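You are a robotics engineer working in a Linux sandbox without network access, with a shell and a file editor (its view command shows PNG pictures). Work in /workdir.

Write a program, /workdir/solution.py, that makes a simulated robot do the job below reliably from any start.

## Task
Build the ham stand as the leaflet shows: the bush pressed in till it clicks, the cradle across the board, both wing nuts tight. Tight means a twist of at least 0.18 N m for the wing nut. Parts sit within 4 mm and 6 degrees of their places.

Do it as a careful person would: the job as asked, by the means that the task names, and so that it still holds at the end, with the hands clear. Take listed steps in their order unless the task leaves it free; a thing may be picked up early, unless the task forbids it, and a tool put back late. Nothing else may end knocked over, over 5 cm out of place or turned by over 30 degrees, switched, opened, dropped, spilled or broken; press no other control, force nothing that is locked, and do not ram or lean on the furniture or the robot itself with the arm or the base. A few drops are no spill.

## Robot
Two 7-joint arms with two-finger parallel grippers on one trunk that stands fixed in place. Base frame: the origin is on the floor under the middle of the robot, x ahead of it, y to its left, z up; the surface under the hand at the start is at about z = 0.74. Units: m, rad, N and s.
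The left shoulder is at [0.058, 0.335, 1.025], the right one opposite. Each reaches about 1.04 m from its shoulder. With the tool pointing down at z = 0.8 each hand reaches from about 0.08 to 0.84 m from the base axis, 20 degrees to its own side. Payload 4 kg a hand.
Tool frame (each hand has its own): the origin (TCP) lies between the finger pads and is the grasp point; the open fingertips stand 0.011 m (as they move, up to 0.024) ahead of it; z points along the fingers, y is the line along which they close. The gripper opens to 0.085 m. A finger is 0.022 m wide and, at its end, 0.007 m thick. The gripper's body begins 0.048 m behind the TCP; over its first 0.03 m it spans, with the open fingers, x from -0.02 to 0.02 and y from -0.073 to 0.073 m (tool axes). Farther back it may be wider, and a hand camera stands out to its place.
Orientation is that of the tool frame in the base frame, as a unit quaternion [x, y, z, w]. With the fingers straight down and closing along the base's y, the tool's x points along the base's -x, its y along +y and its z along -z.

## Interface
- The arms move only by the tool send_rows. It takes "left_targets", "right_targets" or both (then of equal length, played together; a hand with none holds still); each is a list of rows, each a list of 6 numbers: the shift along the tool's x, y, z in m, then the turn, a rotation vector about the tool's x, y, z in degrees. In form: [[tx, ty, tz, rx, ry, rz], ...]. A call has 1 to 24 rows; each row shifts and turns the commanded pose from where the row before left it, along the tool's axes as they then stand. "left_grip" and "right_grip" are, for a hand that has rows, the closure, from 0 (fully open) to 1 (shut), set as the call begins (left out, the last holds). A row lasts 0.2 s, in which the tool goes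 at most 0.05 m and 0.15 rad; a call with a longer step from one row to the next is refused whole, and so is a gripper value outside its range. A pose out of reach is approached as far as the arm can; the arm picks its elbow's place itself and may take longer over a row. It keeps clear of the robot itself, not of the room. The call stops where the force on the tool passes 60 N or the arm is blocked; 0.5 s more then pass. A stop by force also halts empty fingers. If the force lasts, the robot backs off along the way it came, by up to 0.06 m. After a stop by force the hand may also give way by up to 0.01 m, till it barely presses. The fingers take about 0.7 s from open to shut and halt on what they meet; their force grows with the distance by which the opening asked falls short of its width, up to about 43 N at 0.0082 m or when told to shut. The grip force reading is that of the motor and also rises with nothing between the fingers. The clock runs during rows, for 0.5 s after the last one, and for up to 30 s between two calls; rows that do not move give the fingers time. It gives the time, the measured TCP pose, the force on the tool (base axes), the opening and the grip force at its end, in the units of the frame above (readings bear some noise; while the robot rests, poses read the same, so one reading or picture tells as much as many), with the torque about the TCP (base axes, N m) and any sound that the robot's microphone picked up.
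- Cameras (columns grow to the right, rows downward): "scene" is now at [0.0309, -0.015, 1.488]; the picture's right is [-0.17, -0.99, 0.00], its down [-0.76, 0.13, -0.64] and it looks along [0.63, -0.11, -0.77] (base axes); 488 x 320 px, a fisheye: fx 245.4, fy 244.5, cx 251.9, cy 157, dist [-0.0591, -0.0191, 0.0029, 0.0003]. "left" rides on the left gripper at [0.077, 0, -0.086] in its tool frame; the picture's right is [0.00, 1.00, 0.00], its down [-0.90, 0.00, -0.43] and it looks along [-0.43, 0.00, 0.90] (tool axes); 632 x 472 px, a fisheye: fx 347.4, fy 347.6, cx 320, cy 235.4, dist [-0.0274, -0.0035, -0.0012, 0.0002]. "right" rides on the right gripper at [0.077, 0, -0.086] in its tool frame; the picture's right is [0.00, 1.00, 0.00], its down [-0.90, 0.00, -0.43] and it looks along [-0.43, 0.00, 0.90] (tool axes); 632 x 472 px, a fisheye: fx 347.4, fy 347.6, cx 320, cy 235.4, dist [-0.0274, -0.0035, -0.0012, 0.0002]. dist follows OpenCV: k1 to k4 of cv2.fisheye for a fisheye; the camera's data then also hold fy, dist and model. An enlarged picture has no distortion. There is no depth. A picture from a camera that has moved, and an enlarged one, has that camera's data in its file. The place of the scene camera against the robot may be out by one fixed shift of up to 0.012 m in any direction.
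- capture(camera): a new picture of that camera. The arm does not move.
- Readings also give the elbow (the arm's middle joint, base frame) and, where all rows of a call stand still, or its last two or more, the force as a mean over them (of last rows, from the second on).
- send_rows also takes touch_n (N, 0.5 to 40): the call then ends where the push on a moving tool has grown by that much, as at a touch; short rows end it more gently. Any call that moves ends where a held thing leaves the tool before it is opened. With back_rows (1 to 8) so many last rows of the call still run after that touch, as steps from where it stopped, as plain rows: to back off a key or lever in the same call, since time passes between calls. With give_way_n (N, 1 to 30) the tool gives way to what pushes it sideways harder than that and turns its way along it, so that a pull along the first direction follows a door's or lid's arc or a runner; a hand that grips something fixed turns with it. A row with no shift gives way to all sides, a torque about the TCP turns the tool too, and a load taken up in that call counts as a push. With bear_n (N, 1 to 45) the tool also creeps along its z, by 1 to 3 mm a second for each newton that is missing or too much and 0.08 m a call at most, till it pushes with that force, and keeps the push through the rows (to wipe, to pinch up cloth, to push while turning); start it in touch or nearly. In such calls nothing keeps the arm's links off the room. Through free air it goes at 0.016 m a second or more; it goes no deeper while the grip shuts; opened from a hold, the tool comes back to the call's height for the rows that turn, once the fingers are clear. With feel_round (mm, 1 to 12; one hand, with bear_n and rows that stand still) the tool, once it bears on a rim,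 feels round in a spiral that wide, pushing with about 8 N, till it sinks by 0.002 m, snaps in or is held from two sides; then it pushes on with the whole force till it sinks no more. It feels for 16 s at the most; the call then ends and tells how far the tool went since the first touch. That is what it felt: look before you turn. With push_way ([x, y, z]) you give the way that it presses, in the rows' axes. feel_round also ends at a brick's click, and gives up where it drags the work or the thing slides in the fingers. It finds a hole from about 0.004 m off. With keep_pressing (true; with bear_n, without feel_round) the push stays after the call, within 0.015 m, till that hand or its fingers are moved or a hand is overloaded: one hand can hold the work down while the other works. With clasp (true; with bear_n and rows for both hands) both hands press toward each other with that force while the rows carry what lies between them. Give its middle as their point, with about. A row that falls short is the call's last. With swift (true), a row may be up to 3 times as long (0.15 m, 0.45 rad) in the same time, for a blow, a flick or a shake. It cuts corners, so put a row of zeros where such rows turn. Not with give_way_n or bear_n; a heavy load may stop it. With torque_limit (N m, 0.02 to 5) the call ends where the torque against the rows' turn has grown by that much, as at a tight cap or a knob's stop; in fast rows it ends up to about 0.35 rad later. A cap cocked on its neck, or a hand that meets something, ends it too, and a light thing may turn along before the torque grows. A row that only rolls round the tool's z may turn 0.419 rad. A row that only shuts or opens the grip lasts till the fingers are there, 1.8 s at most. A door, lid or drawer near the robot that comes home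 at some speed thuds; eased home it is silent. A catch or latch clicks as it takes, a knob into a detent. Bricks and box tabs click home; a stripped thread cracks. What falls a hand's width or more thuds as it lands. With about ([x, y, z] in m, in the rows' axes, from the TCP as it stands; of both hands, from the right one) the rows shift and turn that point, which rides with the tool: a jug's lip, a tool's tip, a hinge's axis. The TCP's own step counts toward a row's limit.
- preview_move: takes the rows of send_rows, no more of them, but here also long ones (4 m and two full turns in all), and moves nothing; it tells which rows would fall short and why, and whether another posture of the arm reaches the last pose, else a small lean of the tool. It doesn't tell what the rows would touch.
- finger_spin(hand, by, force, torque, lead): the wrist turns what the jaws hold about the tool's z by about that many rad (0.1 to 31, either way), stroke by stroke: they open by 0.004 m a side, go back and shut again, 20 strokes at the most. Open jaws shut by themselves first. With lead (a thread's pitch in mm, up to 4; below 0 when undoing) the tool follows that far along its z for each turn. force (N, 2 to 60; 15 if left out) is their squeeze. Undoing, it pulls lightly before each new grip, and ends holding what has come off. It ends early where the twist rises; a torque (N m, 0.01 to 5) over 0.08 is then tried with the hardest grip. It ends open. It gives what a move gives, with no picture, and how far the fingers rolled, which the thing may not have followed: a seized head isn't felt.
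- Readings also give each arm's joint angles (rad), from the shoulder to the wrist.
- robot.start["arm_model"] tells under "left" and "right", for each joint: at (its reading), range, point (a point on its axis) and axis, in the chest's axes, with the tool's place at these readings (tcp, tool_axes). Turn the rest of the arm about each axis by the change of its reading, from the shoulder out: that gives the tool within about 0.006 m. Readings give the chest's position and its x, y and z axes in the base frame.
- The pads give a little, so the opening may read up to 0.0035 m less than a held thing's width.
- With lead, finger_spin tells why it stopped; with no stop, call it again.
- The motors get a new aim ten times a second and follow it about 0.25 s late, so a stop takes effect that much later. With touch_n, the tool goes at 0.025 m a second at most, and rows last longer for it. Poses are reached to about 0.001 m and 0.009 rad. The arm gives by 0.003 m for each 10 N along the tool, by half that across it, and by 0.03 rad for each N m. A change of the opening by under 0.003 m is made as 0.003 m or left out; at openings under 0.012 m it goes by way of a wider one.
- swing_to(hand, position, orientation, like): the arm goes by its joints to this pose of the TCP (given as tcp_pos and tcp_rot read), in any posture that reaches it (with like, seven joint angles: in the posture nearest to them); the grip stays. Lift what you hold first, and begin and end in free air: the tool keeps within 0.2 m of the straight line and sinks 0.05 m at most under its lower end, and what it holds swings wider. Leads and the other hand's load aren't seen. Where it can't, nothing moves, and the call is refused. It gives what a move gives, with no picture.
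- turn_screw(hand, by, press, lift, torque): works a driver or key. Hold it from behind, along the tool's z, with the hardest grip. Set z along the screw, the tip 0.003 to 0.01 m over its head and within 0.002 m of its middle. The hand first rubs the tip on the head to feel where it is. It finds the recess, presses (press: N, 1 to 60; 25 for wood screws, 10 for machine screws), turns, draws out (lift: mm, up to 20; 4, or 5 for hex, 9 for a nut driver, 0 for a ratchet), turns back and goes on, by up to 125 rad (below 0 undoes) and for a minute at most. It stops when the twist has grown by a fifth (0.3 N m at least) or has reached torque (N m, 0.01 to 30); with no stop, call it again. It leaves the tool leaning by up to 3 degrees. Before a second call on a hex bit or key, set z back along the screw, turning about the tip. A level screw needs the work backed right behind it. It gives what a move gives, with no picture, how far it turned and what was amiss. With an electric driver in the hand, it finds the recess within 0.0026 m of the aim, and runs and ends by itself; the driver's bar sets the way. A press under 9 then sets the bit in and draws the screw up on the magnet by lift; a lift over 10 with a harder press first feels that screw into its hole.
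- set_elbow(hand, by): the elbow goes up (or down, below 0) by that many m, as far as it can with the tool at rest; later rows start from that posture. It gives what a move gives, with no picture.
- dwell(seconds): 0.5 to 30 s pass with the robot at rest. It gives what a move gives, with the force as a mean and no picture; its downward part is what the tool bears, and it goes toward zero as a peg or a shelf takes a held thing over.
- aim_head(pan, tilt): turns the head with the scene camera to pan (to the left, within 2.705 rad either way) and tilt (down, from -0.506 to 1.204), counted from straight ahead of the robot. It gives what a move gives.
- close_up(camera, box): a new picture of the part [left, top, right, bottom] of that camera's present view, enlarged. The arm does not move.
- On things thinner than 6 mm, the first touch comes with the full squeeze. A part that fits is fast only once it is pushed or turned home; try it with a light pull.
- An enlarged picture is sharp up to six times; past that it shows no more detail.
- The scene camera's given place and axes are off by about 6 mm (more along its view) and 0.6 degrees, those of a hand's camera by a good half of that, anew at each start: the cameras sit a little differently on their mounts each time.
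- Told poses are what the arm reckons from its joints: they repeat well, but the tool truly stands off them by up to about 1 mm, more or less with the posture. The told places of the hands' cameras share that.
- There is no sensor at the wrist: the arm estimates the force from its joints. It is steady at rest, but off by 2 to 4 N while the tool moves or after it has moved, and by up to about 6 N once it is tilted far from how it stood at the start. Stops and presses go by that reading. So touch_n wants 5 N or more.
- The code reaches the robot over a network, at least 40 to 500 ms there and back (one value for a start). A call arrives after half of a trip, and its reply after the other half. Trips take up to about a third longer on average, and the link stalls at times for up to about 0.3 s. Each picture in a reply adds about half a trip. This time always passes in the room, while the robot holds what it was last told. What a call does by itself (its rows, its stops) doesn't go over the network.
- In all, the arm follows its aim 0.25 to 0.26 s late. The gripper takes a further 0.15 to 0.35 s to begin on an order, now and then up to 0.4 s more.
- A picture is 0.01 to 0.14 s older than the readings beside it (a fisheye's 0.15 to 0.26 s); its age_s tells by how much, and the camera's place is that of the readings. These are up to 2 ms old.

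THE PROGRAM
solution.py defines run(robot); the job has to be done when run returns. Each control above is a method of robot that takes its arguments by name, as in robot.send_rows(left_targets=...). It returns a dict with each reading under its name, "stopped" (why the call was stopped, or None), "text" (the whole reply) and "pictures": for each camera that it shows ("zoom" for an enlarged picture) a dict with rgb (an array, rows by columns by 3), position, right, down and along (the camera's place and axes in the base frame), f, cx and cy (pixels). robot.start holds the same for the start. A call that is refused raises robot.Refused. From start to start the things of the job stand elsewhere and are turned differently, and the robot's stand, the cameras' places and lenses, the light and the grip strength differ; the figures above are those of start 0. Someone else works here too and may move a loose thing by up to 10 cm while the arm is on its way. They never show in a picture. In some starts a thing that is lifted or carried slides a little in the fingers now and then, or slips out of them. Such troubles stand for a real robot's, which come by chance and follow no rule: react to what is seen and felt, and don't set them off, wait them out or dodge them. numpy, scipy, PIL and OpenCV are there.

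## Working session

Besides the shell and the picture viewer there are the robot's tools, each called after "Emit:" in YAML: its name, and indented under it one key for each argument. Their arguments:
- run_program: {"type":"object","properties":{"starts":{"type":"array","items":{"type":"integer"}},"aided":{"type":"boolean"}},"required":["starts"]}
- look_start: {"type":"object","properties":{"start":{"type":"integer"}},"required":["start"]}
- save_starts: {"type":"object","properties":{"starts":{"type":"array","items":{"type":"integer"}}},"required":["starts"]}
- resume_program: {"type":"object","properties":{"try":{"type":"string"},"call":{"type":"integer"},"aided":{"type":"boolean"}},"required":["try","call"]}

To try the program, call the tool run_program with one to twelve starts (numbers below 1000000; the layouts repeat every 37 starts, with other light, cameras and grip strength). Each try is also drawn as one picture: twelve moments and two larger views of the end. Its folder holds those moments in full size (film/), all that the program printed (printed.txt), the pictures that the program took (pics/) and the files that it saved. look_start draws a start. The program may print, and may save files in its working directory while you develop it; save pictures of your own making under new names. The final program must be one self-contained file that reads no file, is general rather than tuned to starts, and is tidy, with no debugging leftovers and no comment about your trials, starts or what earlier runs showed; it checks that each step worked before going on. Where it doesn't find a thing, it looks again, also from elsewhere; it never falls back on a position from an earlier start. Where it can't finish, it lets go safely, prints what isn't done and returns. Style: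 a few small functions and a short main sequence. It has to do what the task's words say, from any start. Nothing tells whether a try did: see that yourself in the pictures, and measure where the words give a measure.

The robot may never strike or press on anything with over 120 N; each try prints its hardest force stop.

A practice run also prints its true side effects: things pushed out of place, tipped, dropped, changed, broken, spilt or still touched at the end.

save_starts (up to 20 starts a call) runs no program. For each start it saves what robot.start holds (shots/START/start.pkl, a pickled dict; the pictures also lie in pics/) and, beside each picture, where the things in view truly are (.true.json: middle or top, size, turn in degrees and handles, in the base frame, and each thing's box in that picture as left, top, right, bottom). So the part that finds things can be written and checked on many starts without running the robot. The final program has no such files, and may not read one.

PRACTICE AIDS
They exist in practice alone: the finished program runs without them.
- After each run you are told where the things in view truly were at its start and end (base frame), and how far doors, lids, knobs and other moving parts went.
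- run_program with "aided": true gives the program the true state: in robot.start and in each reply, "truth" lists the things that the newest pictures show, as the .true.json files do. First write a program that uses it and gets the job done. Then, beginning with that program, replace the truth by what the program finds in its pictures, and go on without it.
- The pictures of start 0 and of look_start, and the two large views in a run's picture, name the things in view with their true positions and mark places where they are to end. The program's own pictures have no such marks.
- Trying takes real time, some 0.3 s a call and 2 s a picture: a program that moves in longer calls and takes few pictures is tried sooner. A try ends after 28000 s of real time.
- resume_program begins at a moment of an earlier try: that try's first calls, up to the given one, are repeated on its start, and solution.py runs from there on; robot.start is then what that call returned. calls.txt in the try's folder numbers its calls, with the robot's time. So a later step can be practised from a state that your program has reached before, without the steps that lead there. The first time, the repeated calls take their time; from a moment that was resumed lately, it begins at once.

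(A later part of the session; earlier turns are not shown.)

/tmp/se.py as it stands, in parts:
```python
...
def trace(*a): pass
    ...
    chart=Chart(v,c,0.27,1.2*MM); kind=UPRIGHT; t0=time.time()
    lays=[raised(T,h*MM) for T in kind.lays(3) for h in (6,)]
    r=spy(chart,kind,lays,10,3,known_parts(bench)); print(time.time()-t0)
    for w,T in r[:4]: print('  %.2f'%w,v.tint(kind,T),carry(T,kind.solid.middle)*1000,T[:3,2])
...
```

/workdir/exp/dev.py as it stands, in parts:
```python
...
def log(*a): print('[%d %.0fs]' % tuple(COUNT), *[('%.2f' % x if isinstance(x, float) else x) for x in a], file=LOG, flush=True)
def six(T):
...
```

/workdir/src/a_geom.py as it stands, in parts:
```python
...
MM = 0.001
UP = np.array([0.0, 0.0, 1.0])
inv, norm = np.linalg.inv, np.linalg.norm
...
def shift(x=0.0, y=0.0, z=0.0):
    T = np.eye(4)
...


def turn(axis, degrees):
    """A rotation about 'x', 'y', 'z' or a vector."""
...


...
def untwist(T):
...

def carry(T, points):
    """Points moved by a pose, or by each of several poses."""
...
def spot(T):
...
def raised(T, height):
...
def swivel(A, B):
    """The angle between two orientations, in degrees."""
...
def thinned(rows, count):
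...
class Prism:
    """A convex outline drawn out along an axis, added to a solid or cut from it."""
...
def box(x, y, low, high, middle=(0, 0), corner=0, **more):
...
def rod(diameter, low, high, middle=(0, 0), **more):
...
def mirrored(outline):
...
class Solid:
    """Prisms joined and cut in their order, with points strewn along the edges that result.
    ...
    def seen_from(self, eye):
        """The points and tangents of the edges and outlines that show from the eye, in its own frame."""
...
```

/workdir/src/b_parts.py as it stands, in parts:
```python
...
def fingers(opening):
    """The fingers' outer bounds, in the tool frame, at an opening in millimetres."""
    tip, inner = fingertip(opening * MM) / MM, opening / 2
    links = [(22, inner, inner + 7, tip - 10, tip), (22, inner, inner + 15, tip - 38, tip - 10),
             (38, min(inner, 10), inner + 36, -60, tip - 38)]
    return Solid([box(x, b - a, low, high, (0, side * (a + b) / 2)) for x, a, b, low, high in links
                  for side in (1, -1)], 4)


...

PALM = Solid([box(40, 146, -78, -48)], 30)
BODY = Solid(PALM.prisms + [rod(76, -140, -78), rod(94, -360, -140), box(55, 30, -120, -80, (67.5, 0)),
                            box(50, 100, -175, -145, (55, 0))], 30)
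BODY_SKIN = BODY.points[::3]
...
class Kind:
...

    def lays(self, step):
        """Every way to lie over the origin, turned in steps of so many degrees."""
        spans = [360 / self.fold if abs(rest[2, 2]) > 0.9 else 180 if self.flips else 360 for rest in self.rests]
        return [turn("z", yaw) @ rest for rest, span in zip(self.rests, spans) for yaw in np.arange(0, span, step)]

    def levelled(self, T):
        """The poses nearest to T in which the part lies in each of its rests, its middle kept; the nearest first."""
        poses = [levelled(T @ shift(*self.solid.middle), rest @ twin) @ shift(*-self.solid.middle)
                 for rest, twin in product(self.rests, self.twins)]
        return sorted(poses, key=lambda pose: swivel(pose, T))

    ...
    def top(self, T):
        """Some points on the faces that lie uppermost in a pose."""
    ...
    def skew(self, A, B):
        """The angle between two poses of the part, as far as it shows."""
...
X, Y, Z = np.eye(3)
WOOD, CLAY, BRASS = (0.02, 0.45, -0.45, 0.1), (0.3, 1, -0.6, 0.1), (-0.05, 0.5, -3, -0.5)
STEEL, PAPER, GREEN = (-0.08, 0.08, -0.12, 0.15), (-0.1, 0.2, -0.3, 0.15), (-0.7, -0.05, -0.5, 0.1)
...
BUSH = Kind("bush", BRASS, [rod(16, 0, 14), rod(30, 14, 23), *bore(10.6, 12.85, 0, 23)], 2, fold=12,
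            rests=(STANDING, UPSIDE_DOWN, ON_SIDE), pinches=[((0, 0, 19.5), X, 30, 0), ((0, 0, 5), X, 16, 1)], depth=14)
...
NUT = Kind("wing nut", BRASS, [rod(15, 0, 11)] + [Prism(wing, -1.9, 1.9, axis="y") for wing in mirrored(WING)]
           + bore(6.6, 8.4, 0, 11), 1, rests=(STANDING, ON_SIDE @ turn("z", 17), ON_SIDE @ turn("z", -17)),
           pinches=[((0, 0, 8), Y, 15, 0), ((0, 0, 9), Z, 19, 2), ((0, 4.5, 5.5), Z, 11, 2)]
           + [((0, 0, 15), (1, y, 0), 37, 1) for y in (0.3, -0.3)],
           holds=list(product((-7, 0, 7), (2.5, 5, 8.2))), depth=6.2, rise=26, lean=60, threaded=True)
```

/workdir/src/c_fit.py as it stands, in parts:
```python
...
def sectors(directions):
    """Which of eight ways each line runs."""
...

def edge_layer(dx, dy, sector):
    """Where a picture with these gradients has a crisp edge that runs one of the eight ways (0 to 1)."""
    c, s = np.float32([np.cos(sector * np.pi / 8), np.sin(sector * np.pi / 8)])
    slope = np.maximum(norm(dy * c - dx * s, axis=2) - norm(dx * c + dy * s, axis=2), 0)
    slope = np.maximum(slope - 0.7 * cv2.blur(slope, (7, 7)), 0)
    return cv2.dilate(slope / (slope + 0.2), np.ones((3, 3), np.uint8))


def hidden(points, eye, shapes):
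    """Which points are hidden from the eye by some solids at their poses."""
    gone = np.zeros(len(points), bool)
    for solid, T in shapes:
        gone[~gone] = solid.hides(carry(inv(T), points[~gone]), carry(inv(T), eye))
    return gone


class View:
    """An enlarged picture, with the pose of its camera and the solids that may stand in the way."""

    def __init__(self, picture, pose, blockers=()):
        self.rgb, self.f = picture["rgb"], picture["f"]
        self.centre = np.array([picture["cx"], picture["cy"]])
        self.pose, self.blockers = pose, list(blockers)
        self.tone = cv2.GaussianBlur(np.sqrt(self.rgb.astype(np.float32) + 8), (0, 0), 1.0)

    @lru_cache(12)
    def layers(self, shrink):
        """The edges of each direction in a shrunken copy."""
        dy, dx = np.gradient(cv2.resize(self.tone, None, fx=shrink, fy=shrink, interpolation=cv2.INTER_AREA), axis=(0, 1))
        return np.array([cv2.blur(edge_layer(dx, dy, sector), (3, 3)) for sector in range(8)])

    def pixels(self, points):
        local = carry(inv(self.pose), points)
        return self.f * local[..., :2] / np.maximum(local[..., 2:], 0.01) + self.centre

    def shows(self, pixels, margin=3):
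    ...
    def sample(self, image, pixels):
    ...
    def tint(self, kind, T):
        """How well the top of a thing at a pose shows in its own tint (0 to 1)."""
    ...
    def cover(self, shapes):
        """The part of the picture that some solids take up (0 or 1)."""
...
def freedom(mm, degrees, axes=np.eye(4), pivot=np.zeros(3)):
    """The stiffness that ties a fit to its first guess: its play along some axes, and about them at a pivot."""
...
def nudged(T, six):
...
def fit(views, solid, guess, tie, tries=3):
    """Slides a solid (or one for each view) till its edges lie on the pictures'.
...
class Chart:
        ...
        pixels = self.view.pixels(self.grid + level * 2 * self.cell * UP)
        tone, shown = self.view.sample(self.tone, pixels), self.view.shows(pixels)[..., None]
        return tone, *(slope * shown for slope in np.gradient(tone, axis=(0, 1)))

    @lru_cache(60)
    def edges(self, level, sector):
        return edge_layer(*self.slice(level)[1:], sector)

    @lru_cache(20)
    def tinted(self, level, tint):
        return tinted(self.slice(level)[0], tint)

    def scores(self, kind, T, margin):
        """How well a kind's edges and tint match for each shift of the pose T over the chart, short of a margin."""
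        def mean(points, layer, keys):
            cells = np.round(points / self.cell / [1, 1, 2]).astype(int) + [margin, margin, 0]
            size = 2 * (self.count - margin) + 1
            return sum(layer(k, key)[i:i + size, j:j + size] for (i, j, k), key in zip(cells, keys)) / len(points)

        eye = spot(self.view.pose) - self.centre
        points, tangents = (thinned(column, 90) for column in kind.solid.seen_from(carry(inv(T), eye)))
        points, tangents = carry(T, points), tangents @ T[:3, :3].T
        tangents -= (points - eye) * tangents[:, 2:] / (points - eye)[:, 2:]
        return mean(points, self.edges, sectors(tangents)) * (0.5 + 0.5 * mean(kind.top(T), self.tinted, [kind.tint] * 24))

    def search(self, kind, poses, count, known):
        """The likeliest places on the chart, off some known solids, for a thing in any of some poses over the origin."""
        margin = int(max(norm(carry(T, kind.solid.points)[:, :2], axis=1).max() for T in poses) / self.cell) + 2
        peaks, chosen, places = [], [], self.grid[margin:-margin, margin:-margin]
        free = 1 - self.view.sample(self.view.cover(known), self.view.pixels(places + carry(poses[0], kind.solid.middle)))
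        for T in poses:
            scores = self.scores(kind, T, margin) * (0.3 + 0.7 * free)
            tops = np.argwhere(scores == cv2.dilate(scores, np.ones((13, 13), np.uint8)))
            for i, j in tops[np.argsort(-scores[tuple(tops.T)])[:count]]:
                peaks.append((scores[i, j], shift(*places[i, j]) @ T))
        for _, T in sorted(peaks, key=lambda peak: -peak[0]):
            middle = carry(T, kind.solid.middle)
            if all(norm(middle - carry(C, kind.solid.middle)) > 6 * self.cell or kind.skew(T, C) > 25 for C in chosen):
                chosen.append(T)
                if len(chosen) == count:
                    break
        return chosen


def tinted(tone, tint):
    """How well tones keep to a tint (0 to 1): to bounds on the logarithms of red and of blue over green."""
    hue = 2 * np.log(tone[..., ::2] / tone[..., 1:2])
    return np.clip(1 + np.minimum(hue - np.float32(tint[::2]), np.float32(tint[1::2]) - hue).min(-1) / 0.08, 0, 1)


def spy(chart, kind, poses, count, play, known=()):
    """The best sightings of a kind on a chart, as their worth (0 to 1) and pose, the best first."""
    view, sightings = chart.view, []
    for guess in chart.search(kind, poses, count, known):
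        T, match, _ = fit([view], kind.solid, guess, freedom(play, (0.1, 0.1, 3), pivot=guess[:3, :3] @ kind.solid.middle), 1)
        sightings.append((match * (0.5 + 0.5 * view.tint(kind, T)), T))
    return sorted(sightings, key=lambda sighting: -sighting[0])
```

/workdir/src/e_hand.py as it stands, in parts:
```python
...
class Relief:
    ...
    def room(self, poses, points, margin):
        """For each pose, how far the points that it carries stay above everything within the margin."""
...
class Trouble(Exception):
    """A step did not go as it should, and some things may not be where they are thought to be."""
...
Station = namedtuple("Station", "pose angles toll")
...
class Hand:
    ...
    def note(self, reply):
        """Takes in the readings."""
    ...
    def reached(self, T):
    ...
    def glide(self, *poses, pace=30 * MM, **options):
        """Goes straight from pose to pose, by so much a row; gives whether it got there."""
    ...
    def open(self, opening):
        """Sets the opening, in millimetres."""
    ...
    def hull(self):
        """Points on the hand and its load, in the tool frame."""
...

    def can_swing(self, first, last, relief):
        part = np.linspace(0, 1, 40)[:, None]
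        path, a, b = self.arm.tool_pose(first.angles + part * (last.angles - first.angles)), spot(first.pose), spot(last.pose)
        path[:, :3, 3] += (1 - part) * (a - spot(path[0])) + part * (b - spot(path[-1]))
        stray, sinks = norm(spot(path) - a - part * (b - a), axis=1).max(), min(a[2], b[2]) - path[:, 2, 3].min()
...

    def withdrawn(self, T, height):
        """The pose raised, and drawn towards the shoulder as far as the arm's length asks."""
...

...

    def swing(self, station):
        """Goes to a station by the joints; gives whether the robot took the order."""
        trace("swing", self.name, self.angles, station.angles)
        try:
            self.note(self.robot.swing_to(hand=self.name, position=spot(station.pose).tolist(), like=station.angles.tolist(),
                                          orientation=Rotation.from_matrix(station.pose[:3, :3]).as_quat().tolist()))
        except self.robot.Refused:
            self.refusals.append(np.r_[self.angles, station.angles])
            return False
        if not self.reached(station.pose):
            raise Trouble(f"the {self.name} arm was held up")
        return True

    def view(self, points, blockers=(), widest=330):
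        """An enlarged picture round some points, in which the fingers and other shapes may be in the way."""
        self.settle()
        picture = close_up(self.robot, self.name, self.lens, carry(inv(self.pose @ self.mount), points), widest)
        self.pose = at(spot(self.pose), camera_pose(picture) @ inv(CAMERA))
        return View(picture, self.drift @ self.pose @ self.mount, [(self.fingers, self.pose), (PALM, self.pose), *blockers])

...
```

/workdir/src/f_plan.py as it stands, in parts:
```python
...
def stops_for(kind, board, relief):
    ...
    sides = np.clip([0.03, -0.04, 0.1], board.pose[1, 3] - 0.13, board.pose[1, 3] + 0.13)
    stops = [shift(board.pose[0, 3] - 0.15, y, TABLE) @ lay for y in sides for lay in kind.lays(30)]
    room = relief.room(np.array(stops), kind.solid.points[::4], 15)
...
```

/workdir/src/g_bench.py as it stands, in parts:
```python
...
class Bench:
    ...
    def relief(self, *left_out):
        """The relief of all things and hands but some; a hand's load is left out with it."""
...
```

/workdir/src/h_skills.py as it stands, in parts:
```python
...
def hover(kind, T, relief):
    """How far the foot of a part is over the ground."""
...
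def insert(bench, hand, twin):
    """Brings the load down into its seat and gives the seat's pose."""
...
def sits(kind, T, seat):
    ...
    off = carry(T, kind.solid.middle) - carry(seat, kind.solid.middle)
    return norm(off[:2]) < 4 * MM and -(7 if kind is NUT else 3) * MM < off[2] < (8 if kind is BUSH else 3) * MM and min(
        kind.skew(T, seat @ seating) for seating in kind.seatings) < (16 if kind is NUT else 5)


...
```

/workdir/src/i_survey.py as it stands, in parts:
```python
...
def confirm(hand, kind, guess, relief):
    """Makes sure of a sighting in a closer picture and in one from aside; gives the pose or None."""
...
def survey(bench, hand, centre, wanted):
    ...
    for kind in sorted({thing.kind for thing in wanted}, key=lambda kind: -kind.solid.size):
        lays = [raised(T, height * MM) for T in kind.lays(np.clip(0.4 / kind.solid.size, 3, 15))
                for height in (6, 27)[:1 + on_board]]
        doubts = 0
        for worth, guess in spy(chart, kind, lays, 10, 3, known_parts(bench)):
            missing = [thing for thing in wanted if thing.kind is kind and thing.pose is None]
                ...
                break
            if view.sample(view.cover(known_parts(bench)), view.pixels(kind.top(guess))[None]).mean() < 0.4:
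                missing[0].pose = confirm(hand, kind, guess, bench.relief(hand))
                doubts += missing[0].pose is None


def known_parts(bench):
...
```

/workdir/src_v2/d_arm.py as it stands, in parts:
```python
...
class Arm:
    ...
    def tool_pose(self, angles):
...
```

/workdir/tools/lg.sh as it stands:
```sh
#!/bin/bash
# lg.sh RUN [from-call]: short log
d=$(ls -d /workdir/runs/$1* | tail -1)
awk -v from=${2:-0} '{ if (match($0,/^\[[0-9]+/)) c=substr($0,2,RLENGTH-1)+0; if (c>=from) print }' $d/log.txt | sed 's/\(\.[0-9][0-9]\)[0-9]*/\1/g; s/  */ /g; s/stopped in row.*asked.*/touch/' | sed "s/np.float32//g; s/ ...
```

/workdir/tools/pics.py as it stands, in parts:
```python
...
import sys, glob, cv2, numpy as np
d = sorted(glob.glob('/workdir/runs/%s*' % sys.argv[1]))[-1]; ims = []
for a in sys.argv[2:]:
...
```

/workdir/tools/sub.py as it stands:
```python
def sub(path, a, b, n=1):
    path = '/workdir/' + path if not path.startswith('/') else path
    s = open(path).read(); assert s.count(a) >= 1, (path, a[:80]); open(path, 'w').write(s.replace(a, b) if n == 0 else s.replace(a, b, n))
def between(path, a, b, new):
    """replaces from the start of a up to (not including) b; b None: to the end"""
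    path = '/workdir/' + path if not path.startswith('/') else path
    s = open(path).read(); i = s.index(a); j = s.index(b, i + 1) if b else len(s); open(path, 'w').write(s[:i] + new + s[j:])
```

```bash
cd /workdir; python3 - <<'E'
import sys; sys.path.insert(0,'tools')
from sub import *
sub('src/b_parts.py','''    links = [(22, inner, inner + 7, tip - 10, tip), (22, inner, inner + 15, tip - 38, tip - 10),
             (38, min(inner, 10), inner + 36, -60, tip - 38)]
    return Solid([box(x, b - a, low, high, (0, side * (a + b) / 2)) for x, a, b, low, high in links
                  for side in (1, -1)], 4)
''','''    pads = [box(22, thick, low, high, (0, side * (inner + thick / 2)))
            for thick, low, high in ((7, tip - 10, tip), (15, tip - 38, tip - 10)) for side in (1, -1)]
    link = [(inner, tip - 38), (inner + 22, tip - 38), (inner + 36, -60), (0.3 * inner + 4, -60)]
    return Solid(pads + [Prism(outline, -19, 19, "x") for outline in mirrored(link)], 4)
''')
sub('src/b_parts.py','''PALM = Solid([box(40, 146, -78, -48)], 30)
BODY = Solid(PALM.prisms + [rod(76, -140, -78), rod(94, -360, -140), box(55, 30, -120, -80, (67.5, 0)),
                            box(50, 100, -175, -145, (55, 0))], 30)''','''PALM = Solid([box(40, 146, -78, -56)], 30)
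BODY = Solid([box(40, 146, -78, -48), rod(76, -140, -78), rod(94, -360, -140), box(55, 30, -120, -80, (67.5, 0)),
              box(50, 100, -175, -145, (55, 0))], 30)''')
between('src/e_hand.py','    def can_swing(self','    def withdrawn(','''    def arc(self, first, last, count):
        """The tool's poses while the joints turn evenly from one station to another."""
        part = np.linspace(0, 1, count)[:, None]
        path = self.arm.tool_pose(first.angles + part * (last.angles - first.angles))
        ends = [np.r_[spot(T) - spot(P), untwist(T @ inv(P))[3:]] for T, P in ((first.pose, path[0]), (last.pose, path[-1]))]
        return np.array([nudged(T, mend) for T, mend in zip(path, (1 - part) * ends[0] + part * ends[1])])

    def can_swing(self, first, last, relief):
        path = self.arc(first, last, 30)
        stray = norm(spot(path) - np.linspace(spot(first.pose), spot(last.pose), 30), axis=1).max()
        sinks = path[[0, -1], 2, 3].min() - path[:, 2, 3].min()
        return stray < 0.19 and sinks < 0.045 and relief.room(path, self.hull(), 20).min() > 20 * MM

''')
between('src/e_hand.py','    def swing(self, station)','    def view(self','''    def swing(self, station):
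        """Goes to a station by the joints or, where the robot declines that, along the same arc; gives whether it got there."""
        trace("swing", self.name, self.angles, station.angles)
        start = Station(self.pose, self.angles, 0)
        try:
            self.note(self.robot.swing_to(hand=self.name, position=spot(station.pose).tolist(), like=station.angles.tolist(),
                                          orientation=Rotation.from_matrix(station.pose[:3, :3]).as_quat().tolist()))
        except self.robot.Refused:
            self.glide(*self.arc(start, station, int(np.abs(station.angles - start.angles).max() / 0.1) + 2)[1:])
            trace("arc", self.angles, six(inv(station.pose) @ self.pose), self.reply["stopped"])
        if self.reply["stopped"]:
            raise Trouble(f"the {self.name} arm was held up")
        if self.reached(station.pose) and swivel(self.pose, station.pose) < 5:
            return True
        self.refusals.append(np.r_[start.angles, station.angles])
        return False

''')
sub('src/h_skills.py','-(7 if kind is NUT else 3) * MM < off[2] < (8 if kind is BUSH else 3) * MM','-(7 if kind is NUT else 4) * MM < off[2] < (8 if kind is BUSH else 4) * MM')

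between('src/b_parts.py','    def lays(self, step)','    def levelled(self','''    def lays(self, step):
        """For each rest, every way to lie in it over the origin, turned in steps of so many degrees."""
        spans = [360 / self.fold if abs(rest[2, 2]) > 0.9 else 180 if self.flips else 360 for rest in self.rests]
        return [np.array([turn("z", yaw) @ rest for yaw in np.arange(0, span, step)]) for rest, span in zip(self.rests, spans)]

''')
sub('src/f_plan.py','for lay in kind.lays(30)]','for lay in np.vstack(kind.lays(30))]')
sub('src/i_survey.py','''        lays = [raised(T, height * MM) for T in kind.lays(np.clip(0.4 / kind.solid.size, 3, 15))
                for height in (6, 27)[:1 + on_board]]
''','''        lays = [raised(poses, height * MM) for poses in kind.lays(np.clip(0.4 / kind.solid.size, 3, 15))
                for height in (6, 27)[:1 + on_board]]
''')
sub('src/i_survey.py','spy(chart, kind, lays, 10, 3,','spy(chart, kind, lays, 6, 3,')
between('src/c_fit.py','    @lru_cache(12)\n    def slice(','def tinted(tone','''    @lru_cache(20)
    def slice(self, level):
        """The tones at a level, and the edges of each direction."""
        pixels = self.view.pixels(self.grid + level * 2 * self.cell * UP)
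        tone, shown = self.view.sample(self.tone, pixels), self.view.shows(pixels)[..., None]
        return tone, edge_layers(*(slope * shown for slope in np.gradient(tone, axis=(0, 1))))

    def marks(self, kind, T):
        """The row, column, level and layer of 90 edges of a thing (layers 0 to 7) and 24 spots on its top (layer 8)."""
        eye = spot(self.view.pose) - self.centre
        points, tangents = (thinned(column, 90) for column in kind.solid.seen_from(carry(inv(T), eye)))
        points, tangents = carry(T, points), tangents @ T[:3, :3].T
        tangents -= (points - eye) * tangents[:, 2:] / (points - eye)[:, 2:]
        cells = np.round(np.vstack([points, kind.top(T)]) / self.cell / [1, 1, 2]).astype(int)
        return np.c_[cells, np.r_[sectors(tangents), [8] * 24]]

    def scores(self, kind, poses, margin):
        """How well a kind's edges and tint match for each shift of each pose over the chart, short of a margin."""
        size = 2 * (self.count - margin) + 1
        marks = np.array([self.marks(kind, T) for T in poses]) + [margin, margin, 0, 0]
        sums = np.zeros((len(poses), 2, size, size), np.float32)
        for level in np.unique(marks[..., 2]):
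            tone, edges = self.slice(level)
            layers = [*edges, tinted(tone, kind.tint)]
            for n, m in np.argwhere(marks[..., 2] == level):
                i, j, _, layer = marks[n, m]
                sums[n, layer // 8] += layers[layer][i:i + size, j:j + size]
        return (edges / 90 * (0.5 + tints / 48) for edges, tints in sums)

    def search(self, kind, poses, count, cover):
        """The likeliest places on the chart, off a cover, for a thing in any of some poses over the origin."""
        margin = int(norm(carry(poses, kind.solid.points)[..., :2], axis=2).max() / self.cell) + 2
        peaks, chosen, places = [], [], self.grid[margin:-margin, margin:-margin]
        free = 1 - 0.7 * self.view.sample(cover, self.view.pixels(places + carry(poses[0], kind.solid.middle)))
        for T, scores in zip(poses, self.scores(kind, poses, margin)):
            scores *= free
            tops = np.argwhere(scores == cv2.dilate(scores, np.ones((13, 13), np.uint8)))
            for i, j in tops[np.argsort(-scores[tuple(tops.T)])[:count]]:
                peaks.append((scores[i, j], shift(*places[i, j]) @ T))
        for _, T in sorted(peaks, key=lambda peak: -peak[0]):
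            middle = carry(T, kind.solid.middle)
            if len(chosen) < count and all(norm(middle - carry(C, kind.solid.middle)) > 6 * self.cell or kind.skew(T, C) > 25
                                           for C in chosen):
                chosen.append(T)
        return chosen


''')
between('src/c_fit.py','def spy(',None,'''def spy(chart, kind, lays, count, play, known=()):
    """The best sightings of a kind on a chart, off some known solids, as their worth (0 to 1) and pose, the best first."""
    view, sightings = chart.view, []
    for guess in [guess for poses in lays for guess in chart.search(kind, poses, count, view.cover(known))]:
        T, match, _ = fit([view], kind.solid, guess, freedom(play, (1, 1, 3), pivot=guess[:3, :3] @ kind.solid.middle), 1)
        sightings.append((match * (0.5 + 0.5 * view.tint(kind, T)), T))
    return sorted(sightings, key=lambda sighting: -sighting[0])
''')
between('src/c_fit.py','def edge_layer(','def hidden(','''def edge_layers(dx, dy):
    """Where a picture with these gradients has a crisp edge (0 to 1), for each of the eight ways."""
    xx, xy, yy = (np.einsum("ijk,ijk->ij", a, b) for a, b in ((dx, dx), (dx, dy), (dy, dy)))
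    ways = np.arange(8, dtype=np.float32) * np.pi / 8
    along = [np.sqrt(np.abs(xx * c * c + xy * (2 * c * s) + yy * s * s)) for c, s in zip(np.cos(ways), np.sin(ways))]
    slopes = [np.maximum(along[k - 4] - along[k], 0) for k in range(8)]
    crisp = [np.maximum(slope - 0.7 * cv2.blur(slope, (7, 7)), 0) for slope in slopes]
    return [cv2.dilate(slope / (slope + 0.2), np.ones((3, 3), np.uint8)) for slope in crisp]


''')
sub('src/c_fit.py','[cv2.blur(edge_layer(dx, dy, sector), (3, 3)) for sector in range(8)]','[cv2.blur(layer, (3, 3)) for layer in edge_layers(dx, dy)]')
E
sed -i 's/lays=\[raised(T,h\*MM) for T in kind.lays(3) for h in (6,)\]/lays=[raised(T,h*MM) for T in kind.lays(3) for h in (6,)]/; s/lays,10,3/lays,6,3/' /tmp/se.py; /usr/bin/time -v python3 /tmp/se.py 2>&1 | grep -v "^\s[A-LN-Z]"
```

```text
bash: line 301: /usr/bin/time: No such file or directory
```

```bash
cd /workdir; python3 /tmp/se.py 2>&1
```

```text
[0.471 0.099 0.74 ]
6.073029279708862
  0.82 0.70321137 [477.256 -18.634 755.2  ] [ 0.021 -1.     0.019]
  0.79 0.6512112 [477.165 -18.603 754.523] [ 0.02  -1.     0.015]
  0.48 0.89129084 [576.439 149.557 756.712] [ 0.004 -1.     0.   ]
  0.47 0.75592214 [476.658  24.609 752.382] [ 0.034 -0.999 -0.   ]
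[0.47  0.171 0.74 ]
5.7562785148620605
  0.57 0.95803046 [575.959 148.743 758.774] [ 0.006 -1.     0.001]
  0.49 0.82102543 [580.806 211.833 754.858] [0.091 0.996 0.001]
  0.49 0.9528015 [533.384  30.288 756.254] [ 0.025 -1.    -0.015]
  0.46 0.8333333 [580.004 175.914 749.815] [ 0.076  0.997 -0.   ]
[ 0.472 -0.029  0.74 ]
5.74944543838501
  0.74 0.6081142 [477.506 -19.213 755.84 ] [ 0.02  -0.999  0.044]
  0.70 0.56854004 [477.58  -18.954 753.746] [ 0.02  -0.999  0.032]
  0.70 0.9583333 [585.305   8.07  754.222] [-1.    -0.008 -0.019]
  0.54 0.68023187 [477.254   5.089 752.482] [ 0.027 -1.    -0.001]
```

View /workdir/view/a.png

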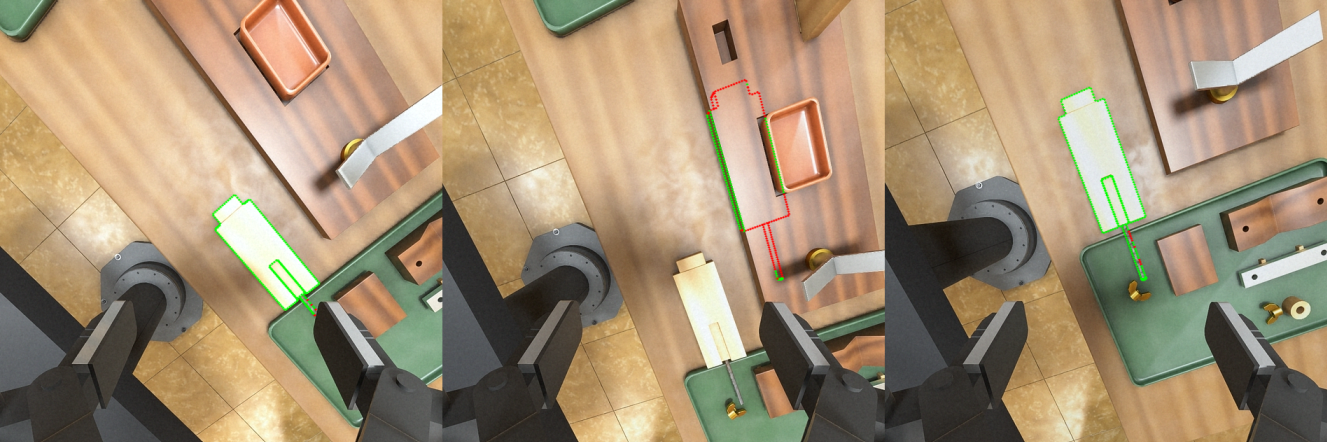

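```bash
cd /workdir; python3 - <<'E'
import sys; sys.path.insert(0,'tools')
from sub import *
sub('src/i_survey.py','''            if view.sample(view.cover(known_parts(bench)), view.pixels(kind.top(guess))[None]).mean() < 0.4:
                missing[0].pose = confirm(hand, kind, guess, bench.relief(hand))
''','''            relief, taken = bench.relief(hand), view.sample(view.cover(known_parts(bench)), view.pixels(kind.top(guess))[None])
            if taken.mean() < 0.4 and hover(kind, guess, relief) > -12 * MM:
                missing[0].pose = confirm(hand, kind, guess, relief)
''')
sub('src/b_parts.py','WOOD, CLAY, BRASS = (0.02,','WOOD, CLAY, BRASS = (0,')
E
cat > tools/sm.py <<'E'
"""sm.py RUN...: short summary of runs"""
import sys, glob, re
for a in sys.argv[1:]:
  for d in sorted(glob.glob('/workdir/runs/%s*' % a)):
    print('==', d.split('/')[-1]); out = []; last = None
    for l in open(d + '/log.txt'):
        l = re.sub(r'(\.\d\d)\d+', r'\1', l.rstrip()); l = re.sub(' +', ' ', l).replace('[ ', '[').replace('np.float64', '').replace('np.float32', '')
        m = re.match(r'\[(\d+) (\d+)s\] (.*)', l)
        if not m: out.append('\n   ' + l[:150]); continue
        c, t, s = m.groups(); w = s.split()
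        if w[0] == 'STATE': out.append('\n %s/%ss %s' % (c, t, s[6:s.index(' [')])); mem = s[s.index(' ['):]
        elif w[0] == 'plan': p = w[-7:]; out.append(' <%s w%s %s c%.0f t%.0f>%.0f>' % (p[0][0], p[1], 'seat' if p[3] == 'True' else 'STOP', float(p[4]), float(p[5]), float(p[6])))
        elif w[0] == 'peck': out.append(' p' if 'None' in s else ' P')
        elif w[0] == 'stroke': out.append('T' if 'torque' in s else 's' if 'None' in s else '?')
        elif w[0] == 'press': out.append(' press' + w[1])
        elif w[0] == 'down': out.append(' z%s' % s.split('[')[1].split()[2])
        elif w[0] == 'arc': out.append(' arc')
        elif w[0] == 'SOUND': out.append(' ' + s[8:60])
        elif w[0] in ('TROUBLE', 'DONE', 'noway', 'Traceback') or w[0] == 'STOP' and 'torque' not in s: out.append(' !%s %s!' % (c, s[:110]))
        elif re.match(r'v\d+', w[0]) and w[1] not in ('measure', 'flat', 'big'):
            mt = float(re.search(r'match (\S+)', s)[1]); mv = [float(x) for x in re.search(r'moved \[(.*?)\]', s)[1].split()]
            rot = [float(x) for x in re.search(r'moved \[.*?\] \[(.*?)\]', s)[1].split()]
            big = max(map(abs, mv)) > 4 or w[1] != 'nut' and max(map(abs, rot)) > 3
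            if mt < 0.7 or big: out.append(' %s:%s%.2f%s' % (w[0], w[1], mt, '(%s|%s)' % (','.join('%.0f' % x for x in mv), ','.join('%.0f' % x for x in rot)) if big else ''))
            if w[1] == 'bar': out.append(' gap' + w[-1])
    print(''.join(out), '| last', c, t, mem if 'mem' in dir() else '')
E
(timeout 500 python3 tools/mock.py 5 9 > /tmp/m1.txt &  timeout 500 python3 tools/mock.py 0 12 > /tmp/m2.txt; wait); cat /tmp/m1.txt /tmp/m2.txt | cut -c1-200; tools/res.sh
```

```text
start 5 [0.625 0.17  0.767]
  total 928 s, cpu 39
start 9 [0.625 0.02  0.767]
  total 863 s, cpu 25
start 0 [0.725 0.07  0.767]
  total 935 s, cpu 38
start 12 [0.675 0.02  0.767]
  total 918 s, cpu 25
```

Emit:
run_program:
  starts: [5,9,0]
  aided: true

```text
start 5: the program ran to its end; ended at 1580 s after 819 calls; force stops 0; side effects: none; picture: runs/032_start5/film.png
truly, at the start (base frame, m): ham stand board middle [0.625, 0.17, 0.753], turned -90.0 degrees; upright middle [0.559, 0.566, 0.752], turned -86.0 degrees; spacer sleeve middle [0.504, 0.415, 0.759], turned -86.0 degrees; upright middle [0.565, 0.481, 0.752], turned -86.0 degrees; spacer sleeve middle [0.633, 0.423, 0.759], turned -86.0 degrees; brace panel middle [0.541, -0.13, 0.758], turned 135.0 degrees; hoof saddle middle [0.66, -0.111, 0.757], turned -89.0 degrees; clamp bar middle [0.662, -0.179, 0.756], turned -89.0 degrees; hip cradle middle [0.733, -0.23, 0.782], turned -91.0 degrees; drip dish middle [0.498, -0.236, 0.754], turned 107.0 degrees; wing nut middle [0.632, -0.241, 0.751], turned -83.0 degrees; wing nut middle [0.466, -0.15, 0.751], turned 117.0 degrees; swivel bush middle [0.428, -0.242, 0.755], turned 27.0 degrees; green spares tray middle [0.577, -0.179, 0.751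], turned -89.0 degrees; green parts tray middle [0.568, 0.503, 0.746], turned -86.0 degrees
truly, at the end (base frame, m): ham stand board middle [0.625, 0.17, 0.753], turned -90.0 degrees; upright middle [0.583, 0.305, 0.867], turned 90.0 degrees; spacer sleeve middle [0.67, 0.305, 0.948], turned -87.0 degrees; upright middle [0.667, 0.305, 0.867], turned -91.0 degrees; spacer sleeve middle [0.581, 0.304, 0.948], turned -114.0 degrees; brace panel middle [0.625, 0.304, 0.876], turned 90.0 degrees; hoof saddle middle [0.625, 0.305, 0.92], turned -89.0 degrees; clamp bar middle [0.626, 0.304, 0.967], turned -89.0 degrees; hip cradle middle [0.625, 0.045, 0.797], turned -90.0 degrees; drip dish middle [0.625, 0.18, 0.771], turned 90.0 degrees; wing nut middle [0.633, -0.238, 0.751], turned -83.0 degrees; wing nut middle [0.67, 0.305, 0.981], turned 126.0 degrees; swivel bush middle [0.625, 0.045, 0.765], turned 110.0 degrees; green parts tray middle [0.568, 0.503, 0.746], turned -86.0 degrees
Mishap: the upright slipped.
Mishap: the fingers missed the bar.
Mishap: the fingers missed the bar.
Mishap: no hand can bring the wing nut to its place.
Mishap: no hand can bring the wing nut to its place.
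Mishap: no hand can bring the wing nut to its place.
Mishap: no hand can bring the wing nut to its place.
Mishap: no hand can bring the wing nut to its place.
Mishap: no hand can bring the wing nut to its place.
Mishap: no hand can bring the wing nut to its place.
Mishap: no hand can bring the wing nut to its place.
Mishap: no hand can bring the wing nut to its place.
Mishap: no hand can bring the wing nut to its place.
Mishap: no hand can bring the wing nut to its place.
Mishap: no hand can bring the wing nut to its place.
Mishap: no hand can bring the wing nut to its place.
Mishap: no hand can bring the wing nut to its place.
Mishap: no hand can bring the wing nut to its place.
Mishap: no hand can bring the wing nut to its place.
Mishap: no hand can bring the wing nut to its place.
Mishap: no hand can bring the wing nut to its place.
Mishap: no hand can bring the wing nut to its place.
Mishap: no hand can bring the wing nut to its place.
Mishap: no hand can bring the wing nut to its place.
Mishap: no hand can bring the wing nut to its place.

start 9: the program ran to its end; ended at 1819 s after 1088 calls; force stops 0; side effects: none; picture: runs/032_start9/film.png
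truly, at the start (base frame, m): ham stand board middle [0.625, 0.02, 0.753], turned -90.0 degrees; upright middle [0.578, 0.415, 0.752], turned -94.0 degrees; spacer sleeve middle [0.504, 0.272, 0.759], turned -94.0 degrees; upright middle [0.573, 0.329, 0.752], turned -94.0 degrees; spacer sleeve middle [0.634, 0.263, 0.759], turned -94.0 degrees; brace panel middle [0.54, -0.265, 0.758], turned 88.0 degrees; hoof saddle middle [0.66, -0.249, 0.757], turned -90.0 degrees; clamp bar middle [0.66, -0.317, 0.756], turned -90.0 degrees; hip cradle middle [0.599, -0.413, 0.763], turned 167.0 degrees; drip dish middle [0.533, -0.372, 0.754], turned -3.0 degrees; wing nut middle [0.444, -0.252, 0.751], turned 76.0 degrees; wing nut middle [0.457, -0.317, 0.754], turned -90.0 degrees; swivel bush middle [0.457, -0.385, 0.755], turned -90.0 degrees; green spares tray middle [0.575, -0.315, 0.751], turned -90.0 degrees; green parts tray middle [0.579, 0.351, 0.746], turned -94.0 degrees; ham stand leaflet middle [0.888, 0.001, 0.873], turned -97.0 degrees
truly, at the end (base frame, m): ham stand board middle [0.625, 0.02, 0.753], turned -90.0 degrees; upright middle [0.667, 0.155, 0.867], turned -91.0 degrees; spacer sleeve middle [0.581, 0.154, 0.948], turned 177.0 degrees; upright middle [0.583, 0.155, 0.867], turned 89.0 degrees; spacer sleeve middle [0.67, 0.155, 0.948], turned 5.0 degrees; brace panel middle [0.625, 0.155, 0.876], turned 90.0 degrees; hoof saddle middle [0.625, 0.155, 0.92], turned -90.0 degrees; clamp bar middle [0.625, 0.155, 0.967], turned -89.0 degrees; hip cradle middle [0.625, -0.105, 0.797], turned 90.0 degrees; drip dish middle [0.626, 0.029, 0.771], turned 90.0 degrees; wing nut middle [0.581, 0.155, 0.981], turned 179.0 degrees; wing nut middle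 [0.67, 0.155, 0.981], turned 110.0 degrees; swivel bush middle [0.625, -0.105, 0.765], turned -92.0 degrees; green parts tray middle [0.579, 0.351, 0.746], turned -94.0 degrees; green spares tray middle [0.576, -0.313, 0.751], turned -91.0 degrees

start 0: the program ran to its end; ended at 2101 s after 1232 calls; force stops 0; side effects: ham dish is still touched; picture: runs/032_start0/film.png
truly, at the start (base frame, m): ham stand board middle [0.725, 0.07, 0.753], turned -90.0 degrees; upright middle [0.671, 0.483, 0.752], turned -94.0 degrees; spacer sleeve middle [0.596, 0.34, 0.759], turned -94.0 degrees; upright middle [0.665, 0.397, 0.752], turned -94.0 degrees; spacer sleeve middle [0.726, 0.331, 0.759], turned -94.0 degrees; brace panel middle [0.645, -0.214, 0.758], turned 112.0 degrees; hoof saddle middle [0.764, -0.195, 0.757], turned -88.0 degrees; clamp bar middle [0.766, -0.263, 0.756], turned -88.0 degrees; hip cradle middle [0.768, -0.329, 0.783], turned -88.0 degrees; drip dish middle [0.648, -0.322, 0.754], turned 2.0 degrees; wing nut middle [0.569, -0.207, 0.751], turned -165.0 degrees; wing nut middle [0.56, -0.279, 0.751], turned -5.0 degrees; swivel bush middle [0.567, -0.366, 0.755], turned 13.0 degrees; green parts tray middle [0.672, 0.419, 0.746], turned -94.0 degrees; green spares tray middle [0.681, -0.263, 0.751], turned -88.0 degrees
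truly, at the end (base frame, m): ham stand board middle [0.725, 0.07, 0.753], turned -90.0 degrees; upright middle [0.671, 0.483, 0.752], turned -94.0 degrees; spacer sleeve middle [0.596, 0.34, 0.759], turned -94.0 degrees; upright middle [0.665, 0.397, 0.752], turned -94.0 degrees; spacer sleeve middle [0.726, 0.331, 0.759], turned -94.0 degrees; brace panel middle [0.645, -0.214, 0.758], turned 126.0 degrees; hoof saddle middle [0.764, -0.195, 0.757], turned -88.0 degrees; clamp bar middle [0.766, -0.263, 0.756], turned -88.0 degrees; hip cradle middle [0.768, -0.329, 0.783], turned -88.0 degrees; drip dish middle [0.417, 0.431, 1.063], turned 150.0 degrees; wing nut middle [0.571, -0.206, 0.751], turned -165.0 degrees; wing nut middle [0.562, -0.279, 0.751], turned -5.0 degrees; swivel bush middle [0.567, -0.366, 0.755], turned 13.0 degrees; green parts tray middle [0.672, 0.419, 0.746], turned -94.0 degrees
Mishap: the board is not where it was.
Mishap: the board is not where it was.
Mishap: the board is not where it was.
Mishap: the board is not where it was.
Mishap: the board is not where it was.
Mishap: the board is not where it was.
Mishap: the dish is not where it was.
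Mishap: the board is not where it was.
Mishap: the board is not where it was.
Mishap: the board is not where it was.
Mishap: the board is not where it was.
Mishap: the board is not where it was.
Mishap: the board is not where it was.
Mishap: the board is not where it was.
Mishap: the board is not where it was.
Mishap: the board is not where it was.
Mishap: the board is not where it was.
Mishap: the board is not where it was.
Mishap: the board is not where it was.
Mishap: the board is not where it was.
Mishap: the board is not where it was.
Mishap: the dish slipped.
Mishap: the board is not where it was.
Mishap: the dish slipped.
Mishap: the board is not where it was.
```

```bash
cd /workdir; tools/lg.sh 032_start0 | grep "big\|flat" | head -8; tools/lg.sh 032_start0 116 | grep -v "swing" | head -9; python3 tools/pics.py 032_start0 70 1 94:0 110:0 158:0
```

```text
[17 21s] v001 big board match 0.89 moved [0. 0. 0.] [0. 0. 0.] at [734.8 65.1 781.9]
[20 24s] v002 big tray match 0.90 moved [0. 0. 0.] [-0. -0. 0.] at [681.8 416.9 754.4]
[23 27s] v003 big tray match 0.67 moved [0. 0. 0.] [ 0. -0. -0.] at [ 684.7 -267.3 760.2]
[26 30s] v004 big leaflet match 0.96 moved [0. 0. 0.] [ 0. -0. 0.] at [998.7 -6.4 765.2]
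[30 37s] v005 flat tray match 0.66 moved [-22.43 -4.34 -0. ] [0. 0. 0.46] at [672.2 420.3 740. ]
[70 104s] v034 flat tray match 0.69 moved [-22.57 10.97 -0. ] [-0. 0. 0.57] at [ 680.3 -263.4 740. ]
[152 240s] v071 big board match 0.89 moved [0. 0. 0.] [-0. -0. 0.] at [735. 65.4 781.7]
[155 243s] v072 big tray match 0.91 moved [0. 0. 0.] [-0. -0. -0.] at [681.8 416.9 754.2]
[116 171s] v066 measure holder match 0.47 moved [ 14.31 -0.28 -10.19] [-1.12 -0.22 -1.13] at [ 944.6 -180.1 740. ]
[116 171s] cand holder 0.46 1.0 [ 944.58 -180.13 749.01]
[116 171s] worth holder 0.48 [ 466.69 -226.49 749.19]
[116 171s] STATE dish ['657', '547'] cpu 56
[116 171s] plan dish right 3 882 True 8.94 15.00 15.00
[124 190s] v067 measure dish match 0.89 moved [0.33 1.54 0.78] [-0.01 0.01 0.03] at [ 647.7 -320.9 744.7]
[127 195s] gripped 3.80 3 [ 0.26 0.15 1.12 -0.12 -0.05 0.56] [ 0.1 1. -1.4]
[133 205s] v068 load dish match 0.89 moved [-0.21 -0.2 -0.41] [-0.27 0.01 -0.12] at [749.2 76.2 787.3] ((0.88), (90.09)) ((0.86), (92.57))
[133 205s] vantage left 6.05 [-0.07 0.18 0.14] [ 0.13 -0.35 0.93]
```

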